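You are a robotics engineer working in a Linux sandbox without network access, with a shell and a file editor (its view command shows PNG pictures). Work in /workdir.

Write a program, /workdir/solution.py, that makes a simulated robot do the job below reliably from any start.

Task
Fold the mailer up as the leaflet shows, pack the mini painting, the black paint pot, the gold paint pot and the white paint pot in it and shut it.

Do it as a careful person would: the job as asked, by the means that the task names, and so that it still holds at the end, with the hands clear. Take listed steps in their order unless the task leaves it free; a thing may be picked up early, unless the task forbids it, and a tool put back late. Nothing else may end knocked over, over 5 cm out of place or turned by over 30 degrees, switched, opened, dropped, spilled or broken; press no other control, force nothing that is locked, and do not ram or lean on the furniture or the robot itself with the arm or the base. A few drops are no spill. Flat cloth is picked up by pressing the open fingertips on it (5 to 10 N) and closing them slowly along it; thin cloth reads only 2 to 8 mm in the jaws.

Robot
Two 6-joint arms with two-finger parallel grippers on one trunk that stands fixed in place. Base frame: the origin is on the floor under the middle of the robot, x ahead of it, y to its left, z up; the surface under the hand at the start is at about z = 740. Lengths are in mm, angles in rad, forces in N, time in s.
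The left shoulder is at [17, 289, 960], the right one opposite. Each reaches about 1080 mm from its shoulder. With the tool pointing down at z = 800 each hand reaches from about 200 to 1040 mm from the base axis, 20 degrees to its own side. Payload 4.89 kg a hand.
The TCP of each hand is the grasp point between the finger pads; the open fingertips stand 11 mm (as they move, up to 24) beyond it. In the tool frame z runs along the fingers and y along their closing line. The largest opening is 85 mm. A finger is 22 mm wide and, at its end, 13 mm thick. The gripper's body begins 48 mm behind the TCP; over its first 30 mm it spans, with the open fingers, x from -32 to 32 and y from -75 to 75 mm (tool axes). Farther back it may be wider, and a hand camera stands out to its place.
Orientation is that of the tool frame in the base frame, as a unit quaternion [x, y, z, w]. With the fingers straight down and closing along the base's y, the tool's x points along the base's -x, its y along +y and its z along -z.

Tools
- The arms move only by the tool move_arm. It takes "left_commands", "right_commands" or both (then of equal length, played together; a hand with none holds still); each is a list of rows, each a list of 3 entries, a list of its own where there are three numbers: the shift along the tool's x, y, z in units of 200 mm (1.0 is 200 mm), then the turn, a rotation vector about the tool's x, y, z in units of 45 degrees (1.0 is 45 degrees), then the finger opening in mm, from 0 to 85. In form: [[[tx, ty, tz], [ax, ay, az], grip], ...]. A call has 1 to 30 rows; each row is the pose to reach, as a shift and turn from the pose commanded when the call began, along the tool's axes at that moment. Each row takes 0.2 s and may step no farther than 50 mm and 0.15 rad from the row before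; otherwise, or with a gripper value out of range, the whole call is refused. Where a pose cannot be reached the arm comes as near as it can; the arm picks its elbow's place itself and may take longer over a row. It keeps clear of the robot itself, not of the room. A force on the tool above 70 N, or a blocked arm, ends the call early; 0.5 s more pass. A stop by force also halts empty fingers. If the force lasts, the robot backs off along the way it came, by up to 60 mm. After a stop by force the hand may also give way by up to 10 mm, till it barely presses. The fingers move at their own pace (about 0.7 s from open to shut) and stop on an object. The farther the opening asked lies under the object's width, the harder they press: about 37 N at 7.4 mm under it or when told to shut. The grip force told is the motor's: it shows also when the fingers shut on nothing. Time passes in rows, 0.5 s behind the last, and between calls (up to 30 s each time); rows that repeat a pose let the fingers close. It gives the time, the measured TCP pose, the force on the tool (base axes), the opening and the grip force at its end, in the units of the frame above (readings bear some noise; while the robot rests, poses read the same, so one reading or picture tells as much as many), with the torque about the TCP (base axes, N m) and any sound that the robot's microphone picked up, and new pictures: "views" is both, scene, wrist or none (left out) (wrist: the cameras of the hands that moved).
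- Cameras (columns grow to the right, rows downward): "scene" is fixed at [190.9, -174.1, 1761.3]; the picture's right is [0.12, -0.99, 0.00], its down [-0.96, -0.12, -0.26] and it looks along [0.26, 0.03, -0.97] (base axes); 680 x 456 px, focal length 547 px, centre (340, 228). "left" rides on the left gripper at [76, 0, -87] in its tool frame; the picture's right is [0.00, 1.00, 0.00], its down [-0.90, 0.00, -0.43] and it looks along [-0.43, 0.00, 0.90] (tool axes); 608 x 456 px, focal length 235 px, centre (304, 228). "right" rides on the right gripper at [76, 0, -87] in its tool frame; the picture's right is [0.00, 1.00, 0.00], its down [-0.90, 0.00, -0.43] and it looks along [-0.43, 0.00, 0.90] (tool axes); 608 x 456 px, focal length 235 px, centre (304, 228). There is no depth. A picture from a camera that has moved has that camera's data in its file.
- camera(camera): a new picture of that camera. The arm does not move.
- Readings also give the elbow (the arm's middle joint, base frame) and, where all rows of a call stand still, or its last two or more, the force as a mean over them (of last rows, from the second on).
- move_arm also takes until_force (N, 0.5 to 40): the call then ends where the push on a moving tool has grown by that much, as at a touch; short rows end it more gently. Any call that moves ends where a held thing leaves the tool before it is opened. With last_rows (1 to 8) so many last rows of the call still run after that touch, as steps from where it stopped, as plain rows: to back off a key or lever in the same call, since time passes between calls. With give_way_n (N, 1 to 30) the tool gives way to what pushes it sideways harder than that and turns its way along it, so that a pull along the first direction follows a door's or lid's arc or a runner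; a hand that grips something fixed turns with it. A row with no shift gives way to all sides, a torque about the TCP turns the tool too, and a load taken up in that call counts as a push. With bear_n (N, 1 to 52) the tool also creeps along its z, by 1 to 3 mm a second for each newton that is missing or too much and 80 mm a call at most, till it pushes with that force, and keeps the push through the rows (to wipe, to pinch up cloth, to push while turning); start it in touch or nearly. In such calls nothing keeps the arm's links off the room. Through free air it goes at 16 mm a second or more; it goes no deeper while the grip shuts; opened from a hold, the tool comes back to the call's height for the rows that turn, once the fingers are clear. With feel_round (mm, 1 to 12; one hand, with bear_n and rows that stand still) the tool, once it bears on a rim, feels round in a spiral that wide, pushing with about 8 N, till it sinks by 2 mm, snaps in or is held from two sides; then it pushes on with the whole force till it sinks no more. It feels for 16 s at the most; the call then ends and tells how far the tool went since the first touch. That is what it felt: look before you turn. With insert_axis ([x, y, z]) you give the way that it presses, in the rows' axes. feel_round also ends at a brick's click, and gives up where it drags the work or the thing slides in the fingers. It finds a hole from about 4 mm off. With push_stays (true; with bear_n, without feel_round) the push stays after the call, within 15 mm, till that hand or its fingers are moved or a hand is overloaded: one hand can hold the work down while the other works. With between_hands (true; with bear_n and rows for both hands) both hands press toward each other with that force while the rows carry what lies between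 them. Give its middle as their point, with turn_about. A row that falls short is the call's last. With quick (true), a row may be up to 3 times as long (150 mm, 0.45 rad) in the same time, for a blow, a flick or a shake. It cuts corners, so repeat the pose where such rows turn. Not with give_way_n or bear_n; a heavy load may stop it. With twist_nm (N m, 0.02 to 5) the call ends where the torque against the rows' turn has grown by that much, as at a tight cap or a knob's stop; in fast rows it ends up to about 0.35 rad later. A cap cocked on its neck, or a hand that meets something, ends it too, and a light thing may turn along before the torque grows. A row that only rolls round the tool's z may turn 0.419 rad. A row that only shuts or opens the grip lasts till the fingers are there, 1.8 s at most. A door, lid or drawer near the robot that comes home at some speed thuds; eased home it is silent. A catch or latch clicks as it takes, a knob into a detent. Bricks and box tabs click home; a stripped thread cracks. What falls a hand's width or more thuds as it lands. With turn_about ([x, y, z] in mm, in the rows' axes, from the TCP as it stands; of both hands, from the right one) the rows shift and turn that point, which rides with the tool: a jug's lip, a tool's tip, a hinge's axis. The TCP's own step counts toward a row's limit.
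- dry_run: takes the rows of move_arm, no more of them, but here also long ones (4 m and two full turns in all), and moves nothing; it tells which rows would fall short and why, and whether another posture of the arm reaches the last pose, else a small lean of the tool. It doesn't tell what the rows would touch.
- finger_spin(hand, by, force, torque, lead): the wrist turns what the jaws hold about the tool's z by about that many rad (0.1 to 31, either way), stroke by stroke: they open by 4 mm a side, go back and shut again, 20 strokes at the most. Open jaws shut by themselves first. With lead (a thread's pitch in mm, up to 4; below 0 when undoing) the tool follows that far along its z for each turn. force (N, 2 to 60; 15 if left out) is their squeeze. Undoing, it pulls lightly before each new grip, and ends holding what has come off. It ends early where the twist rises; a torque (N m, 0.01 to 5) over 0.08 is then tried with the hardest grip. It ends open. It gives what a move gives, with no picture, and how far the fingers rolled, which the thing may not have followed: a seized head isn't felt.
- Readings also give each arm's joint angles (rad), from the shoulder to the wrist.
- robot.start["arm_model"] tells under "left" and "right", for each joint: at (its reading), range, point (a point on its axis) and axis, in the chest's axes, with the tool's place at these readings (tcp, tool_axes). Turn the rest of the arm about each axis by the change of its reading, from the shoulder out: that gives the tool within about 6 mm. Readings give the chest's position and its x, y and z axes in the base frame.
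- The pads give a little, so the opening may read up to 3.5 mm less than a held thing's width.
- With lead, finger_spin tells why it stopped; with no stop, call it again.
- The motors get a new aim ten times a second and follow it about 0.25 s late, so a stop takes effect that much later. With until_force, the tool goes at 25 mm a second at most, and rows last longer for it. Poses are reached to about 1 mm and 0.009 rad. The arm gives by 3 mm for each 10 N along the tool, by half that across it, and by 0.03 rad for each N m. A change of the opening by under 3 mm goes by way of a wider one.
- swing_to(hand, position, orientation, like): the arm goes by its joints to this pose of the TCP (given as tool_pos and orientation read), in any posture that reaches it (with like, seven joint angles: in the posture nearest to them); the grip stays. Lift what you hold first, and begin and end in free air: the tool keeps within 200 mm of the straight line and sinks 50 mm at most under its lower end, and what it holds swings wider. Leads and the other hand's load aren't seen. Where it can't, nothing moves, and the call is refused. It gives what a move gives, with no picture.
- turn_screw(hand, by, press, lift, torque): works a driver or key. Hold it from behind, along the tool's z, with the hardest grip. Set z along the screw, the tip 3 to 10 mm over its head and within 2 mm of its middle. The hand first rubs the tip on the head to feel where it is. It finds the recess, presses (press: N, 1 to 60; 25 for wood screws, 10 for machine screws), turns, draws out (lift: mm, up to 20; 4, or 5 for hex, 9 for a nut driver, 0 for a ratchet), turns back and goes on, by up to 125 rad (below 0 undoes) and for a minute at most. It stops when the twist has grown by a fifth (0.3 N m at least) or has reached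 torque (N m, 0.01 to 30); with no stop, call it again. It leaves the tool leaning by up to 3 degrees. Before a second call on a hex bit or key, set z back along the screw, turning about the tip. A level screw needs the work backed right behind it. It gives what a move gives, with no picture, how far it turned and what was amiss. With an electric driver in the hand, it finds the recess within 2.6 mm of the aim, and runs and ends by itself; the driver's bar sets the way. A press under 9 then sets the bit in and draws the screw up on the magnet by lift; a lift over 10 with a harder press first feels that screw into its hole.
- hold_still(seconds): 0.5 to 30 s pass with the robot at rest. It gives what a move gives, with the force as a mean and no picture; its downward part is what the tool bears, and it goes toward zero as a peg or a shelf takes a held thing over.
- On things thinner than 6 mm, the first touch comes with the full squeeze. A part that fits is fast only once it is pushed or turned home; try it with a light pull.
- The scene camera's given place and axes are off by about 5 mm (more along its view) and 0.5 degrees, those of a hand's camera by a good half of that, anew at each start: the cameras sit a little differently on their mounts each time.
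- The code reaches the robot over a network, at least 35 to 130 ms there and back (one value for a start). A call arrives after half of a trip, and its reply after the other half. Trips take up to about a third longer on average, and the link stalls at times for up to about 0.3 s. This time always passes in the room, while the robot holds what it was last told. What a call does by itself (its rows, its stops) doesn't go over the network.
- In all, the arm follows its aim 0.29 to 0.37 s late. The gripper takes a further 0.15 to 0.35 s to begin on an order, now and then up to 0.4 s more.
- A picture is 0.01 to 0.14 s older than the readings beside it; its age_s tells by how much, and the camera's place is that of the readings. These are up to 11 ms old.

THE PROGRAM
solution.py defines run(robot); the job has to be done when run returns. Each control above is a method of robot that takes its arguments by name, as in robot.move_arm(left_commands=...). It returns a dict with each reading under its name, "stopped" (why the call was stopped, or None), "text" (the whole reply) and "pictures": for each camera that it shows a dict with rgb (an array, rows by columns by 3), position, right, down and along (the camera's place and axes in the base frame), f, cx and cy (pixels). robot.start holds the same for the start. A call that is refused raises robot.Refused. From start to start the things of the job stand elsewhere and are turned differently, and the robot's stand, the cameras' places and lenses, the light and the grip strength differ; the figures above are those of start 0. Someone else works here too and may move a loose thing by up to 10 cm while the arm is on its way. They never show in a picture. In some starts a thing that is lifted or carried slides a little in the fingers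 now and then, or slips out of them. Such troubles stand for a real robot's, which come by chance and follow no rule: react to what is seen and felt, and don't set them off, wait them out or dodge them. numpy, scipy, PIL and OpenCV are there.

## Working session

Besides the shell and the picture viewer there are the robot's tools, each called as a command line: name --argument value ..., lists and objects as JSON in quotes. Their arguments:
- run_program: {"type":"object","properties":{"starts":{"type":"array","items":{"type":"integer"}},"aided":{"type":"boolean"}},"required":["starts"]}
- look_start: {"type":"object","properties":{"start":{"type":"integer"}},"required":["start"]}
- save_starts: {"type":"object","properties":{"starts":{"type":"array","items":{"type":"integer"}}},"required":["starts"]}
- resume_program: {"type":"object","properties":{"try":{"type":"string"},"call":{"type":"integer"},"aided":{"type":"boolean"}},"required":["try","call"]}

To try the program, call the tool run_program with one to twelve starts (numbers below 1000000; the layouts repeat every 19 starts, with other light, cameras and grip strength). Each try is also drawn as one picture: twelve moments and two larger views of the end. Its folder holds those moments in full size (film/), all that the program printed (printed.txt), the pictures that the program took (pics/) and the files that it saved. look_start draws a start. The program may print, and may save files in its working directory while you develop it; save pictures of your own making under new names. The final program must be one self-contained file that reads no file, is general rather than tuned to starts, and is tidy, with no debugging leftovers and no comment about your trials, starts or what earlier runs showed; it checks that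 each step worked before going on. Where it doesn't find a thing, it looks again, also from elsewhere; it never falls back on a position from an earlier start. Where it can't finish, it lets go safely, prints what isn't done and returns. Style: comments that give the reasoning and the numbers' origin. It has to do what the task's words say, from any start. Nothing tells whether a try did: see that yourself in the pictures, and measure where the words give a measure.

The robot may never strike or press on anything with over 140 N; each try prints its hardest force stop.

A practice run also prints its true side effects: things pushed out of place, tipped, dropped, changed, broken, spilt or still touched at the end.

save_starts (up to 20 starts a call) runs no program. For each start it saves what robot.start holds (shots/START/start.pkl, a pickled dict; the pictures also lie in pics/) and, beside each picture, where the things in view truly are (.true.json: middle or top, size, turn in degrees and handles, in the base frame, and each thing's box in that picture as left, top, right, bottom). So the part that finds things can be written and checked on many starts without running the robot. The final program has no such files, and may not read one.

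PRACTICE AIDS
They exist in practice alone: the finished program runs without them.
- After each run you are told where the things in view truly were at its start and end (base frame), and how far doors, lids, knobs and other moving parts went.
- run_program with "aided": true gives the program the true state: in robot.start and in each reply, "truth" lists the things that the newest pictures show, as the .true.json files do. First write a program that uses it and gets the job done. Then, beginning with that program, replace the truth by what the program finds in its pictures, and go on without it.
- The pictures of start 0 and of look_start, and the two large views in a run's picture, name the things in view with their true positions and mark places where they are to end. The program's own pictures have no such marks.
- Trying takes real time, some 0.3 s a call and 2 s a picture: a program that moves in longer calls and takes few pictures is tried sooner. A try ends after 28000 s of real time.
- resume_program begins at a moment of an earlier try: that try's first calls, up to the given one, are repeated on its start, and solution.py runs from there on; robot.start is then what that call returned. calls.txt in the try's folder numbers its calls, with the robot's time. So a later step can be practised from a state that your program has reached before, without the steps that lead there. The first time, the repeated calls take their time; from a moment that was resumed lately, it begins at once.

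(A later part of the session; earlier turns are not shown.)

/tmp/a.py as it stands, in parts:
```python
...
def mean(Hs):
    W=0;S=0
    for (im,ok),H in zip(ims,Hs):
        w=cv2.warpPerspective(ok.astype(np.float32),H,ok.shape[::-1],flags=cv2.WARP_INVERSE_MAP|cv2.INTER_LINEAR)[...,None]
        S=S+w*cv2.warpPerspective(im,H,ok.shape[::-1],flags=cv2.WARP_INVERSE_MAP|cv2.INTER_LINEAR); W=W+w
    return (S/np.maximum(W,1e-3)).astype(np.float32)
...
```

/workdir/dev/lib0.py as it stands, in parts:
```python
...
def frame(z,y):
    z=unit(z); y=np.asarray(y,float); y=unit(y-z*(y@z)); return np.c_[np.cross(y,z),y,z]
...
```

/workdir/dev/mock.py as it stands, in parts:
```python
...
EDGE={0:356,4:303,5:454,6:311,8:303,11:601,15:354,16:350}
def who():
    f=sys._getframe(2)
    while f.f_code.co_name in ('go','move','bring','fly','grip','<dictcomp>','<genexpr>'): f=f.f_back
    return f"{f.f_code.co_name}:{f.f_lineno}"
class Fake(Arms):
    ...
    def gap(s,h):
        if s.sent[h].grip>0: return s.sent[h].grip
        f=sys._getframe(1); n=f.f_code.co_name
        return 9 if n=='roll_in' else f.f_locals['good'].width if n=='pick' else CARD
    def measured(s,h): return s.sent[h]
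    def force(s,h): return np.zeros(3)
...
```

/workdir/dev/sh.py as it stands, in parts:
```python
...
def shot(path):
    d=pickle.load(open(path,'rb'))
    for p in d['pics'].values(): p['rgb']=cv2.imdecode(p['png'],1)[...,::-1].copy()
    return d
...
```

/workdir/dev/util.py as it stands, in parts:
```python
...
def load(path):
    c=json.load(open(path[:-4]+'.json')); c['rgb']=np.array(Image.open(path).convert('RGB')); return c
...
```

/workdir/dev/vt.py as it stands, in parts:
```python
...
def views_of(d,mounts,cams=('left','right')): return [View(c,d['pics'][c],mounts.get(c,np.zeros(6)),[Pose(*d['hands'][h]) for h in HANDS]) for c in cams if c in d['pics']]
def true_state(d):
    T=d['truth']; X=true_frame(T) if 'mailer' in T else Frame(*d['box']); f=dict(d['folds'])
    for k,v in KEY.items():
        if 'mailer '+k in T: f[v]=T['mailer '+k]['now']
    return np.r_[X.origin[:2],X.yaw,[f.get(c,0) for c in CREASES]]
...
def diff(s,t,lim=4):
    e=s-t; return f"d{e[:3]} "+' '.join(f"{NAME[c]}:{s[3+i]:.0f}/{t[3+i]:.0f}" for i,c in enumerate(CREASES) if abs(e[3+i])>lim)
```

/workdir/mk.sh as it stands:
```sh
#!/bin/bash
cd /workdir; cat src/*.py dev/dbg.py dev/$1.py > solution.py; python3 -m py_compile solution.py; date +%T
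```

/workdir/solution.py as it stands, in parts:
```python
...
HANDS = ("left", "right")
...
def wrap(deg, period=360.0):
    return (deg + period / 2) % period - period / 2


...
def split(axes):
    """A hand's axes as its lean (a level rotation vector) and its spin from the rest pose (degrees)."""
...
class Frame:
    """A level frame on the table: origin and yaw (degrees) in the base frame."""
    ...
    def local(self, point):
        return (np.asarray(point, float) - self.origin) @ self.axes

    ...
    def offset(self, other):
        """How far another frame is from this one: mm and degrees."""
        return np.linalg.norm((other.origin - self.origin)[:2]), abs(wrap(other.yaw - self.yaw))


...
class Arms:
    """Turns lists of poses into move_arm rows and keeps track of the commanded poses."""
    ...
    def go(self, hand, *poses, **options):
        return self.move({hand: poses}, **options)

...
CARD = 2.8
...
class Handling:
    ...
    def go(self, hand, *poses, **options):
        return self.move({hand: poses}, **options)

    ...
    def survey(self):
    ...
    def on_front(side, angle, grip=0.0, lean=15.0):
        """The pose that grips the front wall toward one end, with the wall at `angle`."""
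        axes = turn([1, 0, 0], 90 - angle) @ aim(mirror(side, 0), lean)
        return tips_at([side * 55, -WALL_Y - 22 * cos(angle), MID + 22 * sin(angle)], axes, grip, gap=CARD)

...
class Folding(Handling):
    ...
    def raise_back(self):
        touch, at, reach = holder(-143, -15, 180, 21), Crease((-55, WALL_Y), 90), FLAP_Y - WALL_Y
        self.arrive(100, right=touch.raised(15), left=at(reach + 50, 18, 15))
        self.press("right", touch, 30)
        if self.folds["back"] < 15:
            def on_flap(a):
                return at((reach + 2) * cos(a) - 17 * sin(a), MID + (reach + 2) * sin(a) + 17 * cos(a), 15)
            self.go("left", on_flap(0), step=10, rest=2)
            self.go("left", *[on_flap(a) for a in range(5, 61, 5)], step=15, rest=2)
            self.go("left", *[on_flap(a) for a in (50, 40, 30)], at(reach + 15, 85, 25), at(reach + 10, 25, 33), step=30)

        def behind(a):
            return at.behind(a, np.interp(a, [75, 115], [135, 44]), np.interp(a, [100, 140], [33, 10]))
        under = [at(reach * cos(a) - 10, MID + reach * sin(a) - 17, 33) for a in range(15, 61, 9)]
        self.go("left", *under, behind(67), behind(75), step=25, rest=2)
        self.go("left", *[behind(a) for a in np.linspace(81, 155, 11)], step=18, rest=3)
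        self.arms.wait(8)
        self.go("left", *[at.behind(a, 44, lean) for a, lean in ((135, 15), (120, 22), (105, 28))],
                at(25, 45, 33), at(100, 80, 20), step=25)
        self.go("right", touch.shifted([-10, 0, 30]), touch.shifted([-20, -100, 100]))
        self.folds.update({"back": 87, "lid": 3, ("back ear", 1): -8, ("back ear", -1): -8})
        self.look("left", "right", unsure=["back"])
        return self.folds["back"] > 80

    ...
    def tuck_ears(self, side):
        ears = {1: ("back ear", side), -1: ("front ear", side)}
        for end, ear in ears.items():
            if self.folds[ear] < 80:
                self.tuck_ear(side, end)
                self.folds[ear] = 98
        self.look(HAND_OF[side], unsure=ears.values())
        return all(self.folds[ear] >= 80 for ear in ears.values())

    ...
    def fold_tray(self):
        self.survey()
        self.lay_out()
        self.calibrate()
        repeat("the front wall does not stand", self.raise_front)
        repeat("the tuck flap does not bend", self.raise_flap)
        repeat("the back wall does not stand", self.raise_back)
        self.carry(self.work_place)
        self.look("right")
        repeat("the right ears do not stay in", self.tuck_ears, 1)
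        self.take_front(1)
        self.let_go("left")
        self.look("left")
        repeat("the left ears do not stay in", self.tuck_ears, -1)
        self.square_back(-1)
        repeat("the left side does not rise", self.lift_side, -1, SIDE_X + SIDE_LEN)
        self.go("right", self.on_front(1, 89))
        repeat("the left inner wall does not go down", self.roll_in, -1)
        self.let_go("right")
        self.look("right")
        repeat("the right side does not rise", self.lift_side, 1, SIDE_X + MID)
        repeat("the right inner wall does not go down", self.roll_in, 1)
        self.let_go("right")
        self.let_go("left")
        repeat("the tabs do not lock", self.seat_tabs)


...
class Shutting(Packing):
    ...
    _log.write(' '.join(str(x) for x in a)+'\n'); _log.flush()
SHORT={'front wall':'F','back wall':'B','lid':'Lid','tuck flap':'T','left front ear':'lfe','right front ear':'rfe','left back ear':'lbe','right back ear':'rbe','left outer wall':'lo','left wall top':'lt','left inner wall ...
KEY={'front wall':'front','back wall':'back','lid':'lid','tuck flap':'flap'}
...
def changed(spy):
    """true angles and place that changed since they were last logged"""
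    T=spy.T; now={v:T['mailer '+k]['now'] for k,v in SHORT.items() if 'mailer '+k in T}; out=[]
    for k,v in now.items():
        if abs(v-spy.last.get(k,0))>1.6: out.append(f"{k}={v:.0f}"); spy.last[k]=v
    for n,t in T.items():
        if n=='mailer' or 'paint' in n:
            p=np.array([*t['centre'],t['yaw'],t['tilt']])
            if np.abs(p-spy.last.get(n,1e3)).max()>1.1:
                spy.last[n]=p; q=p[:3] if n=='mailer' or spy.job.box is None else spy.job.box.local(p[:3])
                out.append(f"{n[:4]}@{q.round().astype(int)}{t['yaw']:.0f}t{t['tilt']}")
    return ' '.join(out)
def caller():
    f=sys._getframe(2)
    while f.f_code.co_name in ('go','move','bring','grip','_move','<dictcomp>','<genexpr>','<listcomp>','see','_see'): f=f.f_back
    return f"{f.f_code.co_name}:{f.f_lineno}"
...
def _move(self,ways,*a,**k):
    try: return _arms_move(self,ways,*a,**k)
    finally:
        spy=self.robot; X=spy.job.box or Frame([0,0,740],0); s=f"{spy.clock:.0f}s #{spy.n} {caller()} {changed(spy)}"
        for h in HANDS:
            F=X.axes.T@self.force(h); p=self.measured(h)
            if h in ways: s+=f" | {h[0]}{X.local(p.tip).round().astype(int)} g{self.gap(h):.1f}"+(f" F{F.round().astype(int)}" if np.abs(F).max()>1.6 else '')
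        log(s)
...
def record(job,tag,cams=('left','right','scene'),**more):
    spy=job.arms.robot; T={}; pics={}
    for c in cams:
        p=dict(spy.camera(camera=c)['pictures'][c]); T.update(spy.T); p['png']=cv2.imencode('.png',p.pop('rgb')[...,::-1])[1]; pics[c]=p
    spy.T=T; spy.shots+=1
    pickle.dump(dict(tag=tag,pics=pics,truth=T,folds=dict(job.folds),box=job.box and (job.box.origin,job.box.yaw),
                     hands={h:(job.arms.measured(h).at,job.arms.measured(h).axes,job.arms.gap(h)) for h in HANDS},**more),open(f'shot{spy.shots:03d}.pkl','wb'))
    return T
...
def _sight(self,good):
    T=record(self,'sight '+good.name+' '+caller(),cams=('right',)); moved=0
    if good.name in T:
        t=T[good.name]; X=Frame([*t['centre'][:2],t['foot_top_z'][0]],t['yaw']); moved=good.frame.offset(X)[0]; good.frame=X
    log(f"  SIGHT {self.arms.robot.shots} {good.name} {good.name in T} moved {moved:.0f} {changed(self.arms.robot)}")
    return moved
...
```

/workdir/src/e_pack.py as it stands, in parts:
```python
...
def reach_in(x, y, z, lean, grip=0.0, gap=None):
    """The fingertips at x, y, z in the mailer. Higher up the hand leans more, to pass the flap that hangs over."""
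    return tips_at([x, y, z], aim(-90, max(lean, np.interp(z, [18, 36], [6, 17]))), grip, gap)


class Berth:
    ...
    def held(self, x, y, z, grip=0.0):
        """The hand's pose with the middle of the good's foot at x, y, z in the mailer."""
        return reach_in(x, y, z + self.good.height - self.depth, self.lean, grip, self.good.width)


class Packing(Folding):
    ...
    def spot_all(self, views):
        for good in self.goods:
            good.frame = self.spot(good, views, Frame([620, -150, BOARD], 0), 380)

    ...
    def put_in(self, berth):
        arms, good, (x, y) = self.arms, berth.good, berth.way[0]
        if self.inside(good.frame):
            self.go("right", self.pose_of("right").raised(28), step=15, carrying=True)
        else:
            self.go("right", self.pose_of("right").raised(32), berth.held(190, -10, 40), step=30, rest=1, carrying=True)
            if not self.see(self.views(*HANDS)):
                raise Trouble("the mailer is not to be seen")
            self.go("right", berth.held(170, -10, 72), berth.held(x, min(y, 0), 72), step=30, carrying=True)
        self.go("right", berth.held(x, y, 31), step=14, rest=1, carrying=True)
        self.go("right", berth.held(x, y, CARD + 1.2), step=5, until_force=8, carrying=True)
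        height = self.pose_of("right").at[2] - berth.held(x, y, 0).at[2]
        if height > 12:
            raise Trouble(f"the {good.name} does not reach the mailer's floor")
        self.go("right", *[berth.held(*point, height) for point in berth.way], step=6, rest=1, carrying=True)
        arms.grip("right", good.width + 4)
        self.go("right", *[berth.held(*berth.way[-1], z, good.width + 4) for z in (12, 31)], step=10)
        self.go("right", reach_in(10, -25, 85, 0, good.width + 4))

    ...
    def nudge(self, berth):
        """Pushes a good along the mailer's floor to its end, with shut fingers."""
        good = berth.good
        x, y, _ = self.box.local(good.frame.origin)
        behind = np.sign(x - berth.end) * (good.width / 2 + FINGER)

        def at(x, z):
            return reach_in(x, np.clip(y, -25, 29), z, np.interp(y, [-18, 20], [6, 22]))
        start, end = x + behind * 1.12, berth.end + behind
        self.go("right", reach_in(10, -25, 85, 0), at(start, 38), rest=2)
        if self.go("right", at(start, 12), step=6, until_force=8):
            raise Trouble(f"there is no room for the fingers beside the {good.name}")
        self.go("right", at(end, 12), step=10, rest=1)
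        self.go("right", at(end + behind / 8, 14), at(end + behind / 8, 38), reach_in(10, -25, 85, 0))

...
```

```bash
cd /workdir; python3 - <<'E'
p='/workdir/src/e_pack.py'; s=open(p).read()
s=s.replace("max(lean, np.interp(z, [18, 36], [6, 17]))","lean + np.interp(z, [18, 33], [0, 11])").replace("reach_in(10, -25, 85, 0","reach_in(10, -25, 85, 6")
s=s.replace("for z in (12, 31)], step=10)","for z in (8, 20, 31)], step=12)")
s=s.replace('''        self.go("right", berth.held(x, y, CARD + 1.2), step=5''','''        self.go("right", berth.held(x, y, 20), berth.held(x, y, CARD + 1.2), step=5''')
s=s.replace("at(start, 12), step=6","at(start, 30), at(start, 12), step=6")
open(p,'w').write(s)
E
python3 dev/mock.py 1 put_in,nudge,look_in,pack,hunt | cut -c1-1500
cat > dev/dbg.py <<'E'


# ---- development helpers
import os, json, time, sys, pickle
np.set_printoptions(precision=1, suppress=True, linewidth=200)
_log=open('log.txt','w')
def log(*a,**k):
    _log.write(' '.join(str(x) for x in a)+'\n'); _log.flush()
_print=print
def print(*a):
    log('  PRINT',*a); _print(*[str(x)[:150] for x in a])
SHORT={'front wall':'F','back wall':'B','lid':'Lid','tuck flap':'T','left front ear':'lfe','right front ear':'rfe','left back ear':'lbe','right back ear':'rbe','left outer wall':'lo','left wall top':'lt','left inner wall':'li','right outer wall':'ro','right wall top':'rt','right inner wall':'ri','left lid wing':'lw','right lid wing':'rw'}
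KEY={'front wall':'front','back wall':'back','lid':'lid','tuck flap':'flap'}
for _s,_n in ((1,'right'),(-1,'left')):
    for _a,_b in (('front ear','front ear'),('back ear','back ear'),('outer wall','outer'),('wall top','top'),('inner wall','inner'),('lid wing','wing')): KEY[_n+' '+_a]=(_b,_s)
START=int(os.getcwd().split('start')[-1]) if 'start' in os.getcwd() else -1
class Spy:
    def __init__(s,r):
        s.r=r; s.start=r.start; s.Refused=r.Refused; s.n=0; s.T={t['name']:t for t in r.start.get('truth',[])}; s.clock=r.start['clock']; s.job=None; s.last={}; s.shots=0; s.seen={}
    def __getattr__(s,k):
        f=getattr(s.r,k)
        def g(*a,**kw):
            rep=f(*a,**kw); s.n+=1; s.clock=rep.get('clock',s.clock)
            if 'truth' in rep: s.T={t['name']:t for t in rep['truth']}; s.seen.update(s.T)
            if rep.get('stopped'): log('   STOP',s.n,rep['stopped'][:100])
            for l in rep.get('text','').splitlines():
                if 'sound' in l or 'heard' in l or 'click' in l: log('   SOUND',s.n,l)
            return rep
        return g
def true_frame(T):
    m=T['mailer']; yaws=[m['yaw']]
    for k,d in (('front wall',180),('back wall',0),('left outer wall',90),('right outer wall',-90),('lid',0),('tuck flap',0)):
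        if 'mailer '+k in T:
            a=T['mailer '+k]['axis']; yaws.append(m['yaw']+wrap(np.degrees(np.arctan2(a[1],a[0]))-d-m['yaw'])); break
    return Frame([m['centre'][0],m['centre'][1],740.],np.mean(yaws))
def changed(spy):
    """true angles and place that changed since they were last logged"""
    T=spy.T; now={v:T['mailer '+k]['now'] for k,v in SHORT.items() if 'mailer '+k in T}; out=[]
    for k,v in now.items():
        if abs(v-spy.last.get(k,0))>1.6: out.append(f"{k}={v:.0f}"); spy.last[k]=v
    for n,t in T.items():
        if n=='mailer' or 'paint' in n:
            p=np.array([*t['centre'],t['yaw'],t['tilt']])
            if np.abs(p-spy.last.get(n,1e3)).max()>1.1:
                spy.last[n]=p; q=p[:3] if n=='mailer' or spy.job.box is None else (true_frame(T) if 'mailer' in T else spy.job.box).local(p[:3])
                out.append(f"{n[:4]}@{q.round().astype(int)}{t['yaw']:.0f}t{t['tilt']}")
    return ' '.join(out)
def caller():
    f=sys._getframe(2)
    while f.f_code.co_name in ('go','move','bring','fly','grip','_move','<dictcomp>','<genexpr>','<listcomp>','see','_see'): f=f.f_back
    return f"{f.f_code.co_name}:{f.f_lineno}"
_arms_move=Arms.move
def _move(self,ways,*a,**k):
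    try: return _arms_move(self,ways,*a,**k)
    finally:
        spy=self.robot; X=spy.job.box or Frame([0,0,740],0); s=f"{spy.clock:.0f}s #{spy.n} {caller()} {changed(spy)}"
        for h in HANDS:
            F=X.axes.T@self.force(h); p=self.measured(h)
            if h in ways: s+=f" | {h[0]}{X.local(p.tip).round().astype(int)} g{self.gap(h):.1f}"+(f" F{F.round().astype(int)}" if np.abs(F).max()>1.6 else '')
        log(s)
Arms.move=_move
_settle0=Arms.settle
def _settle(self,h):
    a=self.sent[h]; _settle0(self,h)
    if self.sent[h] is not a: log('   RESYNC',h,self.sent[h].at-a.at,round(Rotation.from_matrix(self.sent[h].axes@a.axes.T).magnitude(),3))
Arms.settle=_settle
_views0=Handling.views
def _views(self,*cams):
    spy=self.robot; spy.seen={}; V=_views0(self,*cams); spy.T=dict(spy.seen); spy.shots+=1; pics={}
    for v in V:
        p=dict(v.picture); p['png']=cv2.imencode('.png',np.asarray(p.pop('rgb'))[...,::-1])[1]; pics[v.camera]=p
    f=sys._getframe(1)
    pickle.dump(dict(tag=f.f_code.co_name+'<'+f.f_back.f_code.co_name,pics=pics,truth=spy.T,folds=dict(self.folds),box=self.box and (self.box.origin,self.box.yaw),mounts=dict(self.mounts),
                     hands={h:(self.arms.measured(h).at,self.arms.measured(h).axes,self.arms.gap(h)) for h in HANDS}),open(f'shot{spy.shots:03d}.pkl','wb'))
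    return V
Handling.views=_views
FALLBACK=True
_fit0=Handling.fit; _shares=[]
def _fit(*a,**k):
    r=_fit0(*a,**k); _shares.append(round(float(r[1]),2)); return r
Handling.fit=staticmethod(_fit)
def compare(self,tag,ok,unsure=()):
    spy=self.robot; T=spy.T; s=f"  SEE {spy.shots} {tag} {ok} {_shares}"; _shares.clear()
    s+=' '+' '.join(f"{SHORT[k]}~{self.folds[v]:.0f}" for k,v in KEY.items() if v in unsure)
    if 'mailer' in T:
        X=true_frame(T); s+=f" err{(self.box.origin-X.origin)[:2]} {wrap(self.box.yaw-X.yaw):.1f}"; d,a=self.box.offset(X); bad=d>4.5 or a>2.5
        if bad and FALLBACK and ok: self.box=X
        for k,v in KEY.items():
            if 'mailer '+k in T:
                t=T['mailer '+k]['now']; e=abs(t-self.folds[v])
                if e>(5 if v in unsure else 9): s+=f" {SHORT[k]}:{self.folds[v]:.0f}/{t:.0f}"
                if e>8 and v in unsure:
                    bad=True
                    if FALLBACK: self.folds[v]=t
        if bad: s+=' WRONG'
    else: s+=f" at{self.box.origin[:2]} {self.box.yaw:.1f}"
    log(s,changed(spy))
_see0=Handling.see
def _see(self,views,unsure=(),*a,**k):
    ok=_see0(self,views,unsure,*a,**k); compare(self,caller()+'<'+sys._getframe(2).f_code.co_name,ok,unsure); return ok
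Handling.see=_see
_in0=Handling.in_place
def _in(self):
    ok=_in0(self); compare(self,'glance<'+sys._getframe(2).f_code.co_name,ok); return ok
Handling.in_place=_in
_cal0=Handling.calibrate
def _cal(self):
    log('  EDGE',self.edge,_shares); _cal0(self); compare(self,f"calibrated {[m.round(2).tolist() for m in self.mounts.values()]}",True)
Handling.calibrate=_cal
_spot0=Packing.spot
def _spot(self,good,views,near,far):
    f=_spot0(self,good,views,near,far); spy=self.robot; s=f"  SPOT {spy.shots} {good.name[:4]} {sys._getframe(1).f_code.co_name} "
    s+='none' if f is None else f"{self.box.local(f.origin)}"+('' if good.round else f" {wrap(f.yaw-self.box.yaw,180):.0f}")
    if good.name in spy.T and f is not None:
        t=spy.T[good.name]; e=f.origin-[*t['centre'][:2],t['foot_top_z'][0]]; s+=f" err{e}"+('' if good.round else f" {wrap(f.yaw-t['yaw'],180):.0f}")
        if np.abs(e).max()>(16 if far>200 else 4.5): s+=' WRONG'
    log(s,changed(spy)); return f
Packing.spot=_spot
_init0=Shutting.__init__
def _init(self,robot):
    spy=Spy(robot); spy.job=self; _init0(self,spy)
Shutting.__init__=_init
E
echo "" > dev/s2.py; ./mk.sh s2; python3 -m pyflakes solution.py 2>/dev/null | head; cat > /tmp/t4.py <<'E'
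# replay of the survey through the real entry points, on stored pictures
exec(open('/workdir/dev/vt.py').read())
for st in (38,44,49,53):
    d=shot(f'/workdir/runs/040_start{st}/shot001.pkl')
    class R:
        start=pickle.load(open('/workdir/shots/0/start.pkl','rb'))
    j=Shutting(R); j.fly=lambda *a,**k:None; j.views=lambda *c:views_of(d,{},c); t0=time.time()
    j.spot_all(j.survey()); print(st,diff(j.state,true_state(d)),j.edge,[ (g.frame.origin-d['truth'][g.name]['centre']).round() for g in j.goods],round(time.time()-t0))
E
python3 /tmp/t4.py
```

```text
1 [550. 280.] [500. 335.] 576s put_in:135 right block-T 3.6; nudge:159 right block-T 4.9; put_in:129 right link+-F 2.9; put_in:129 right link--F 2.9; put_in:134 right fin--rt 4.3; put_in:134 right fin--ri 4.3; put_in:135 right link+-F 3.2; put_in:135 right link--F 3.2
14:15:48
38 d[ 1.8 -0.7  0.1]  355.83260423993124 [array([ 0.,  5., -8.]), array([  2.,  -1., -12.]), array([  3.,   4., -12.]), array([  2.,   3., -12.])] 34
44 d[ 4.3 -0.9  0.1]  311.3198287975886 [array([ 4.,  2., -8.]), array([  4.,   0., -12.]), array([  4.,  -0., -12.]), array([  4.,   2., -12.])] 35
49 d[-4.8 -2.8 -0.2]  602.212012383001 [array([  2., -11.,  -8.]), array([ -0., -12., -12.]), array([ -2., -12., -12.]), array([  2., -12., -12.])] 34
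53 d[ 0.8 -2.7 -0.1]  352.8163945085437 [array([ 1.,  0., -8.]), array([  1.,  -7., -12.]), array([  1.,  -5., -12.]), array([  4.,  -7., -12.])] 28
```

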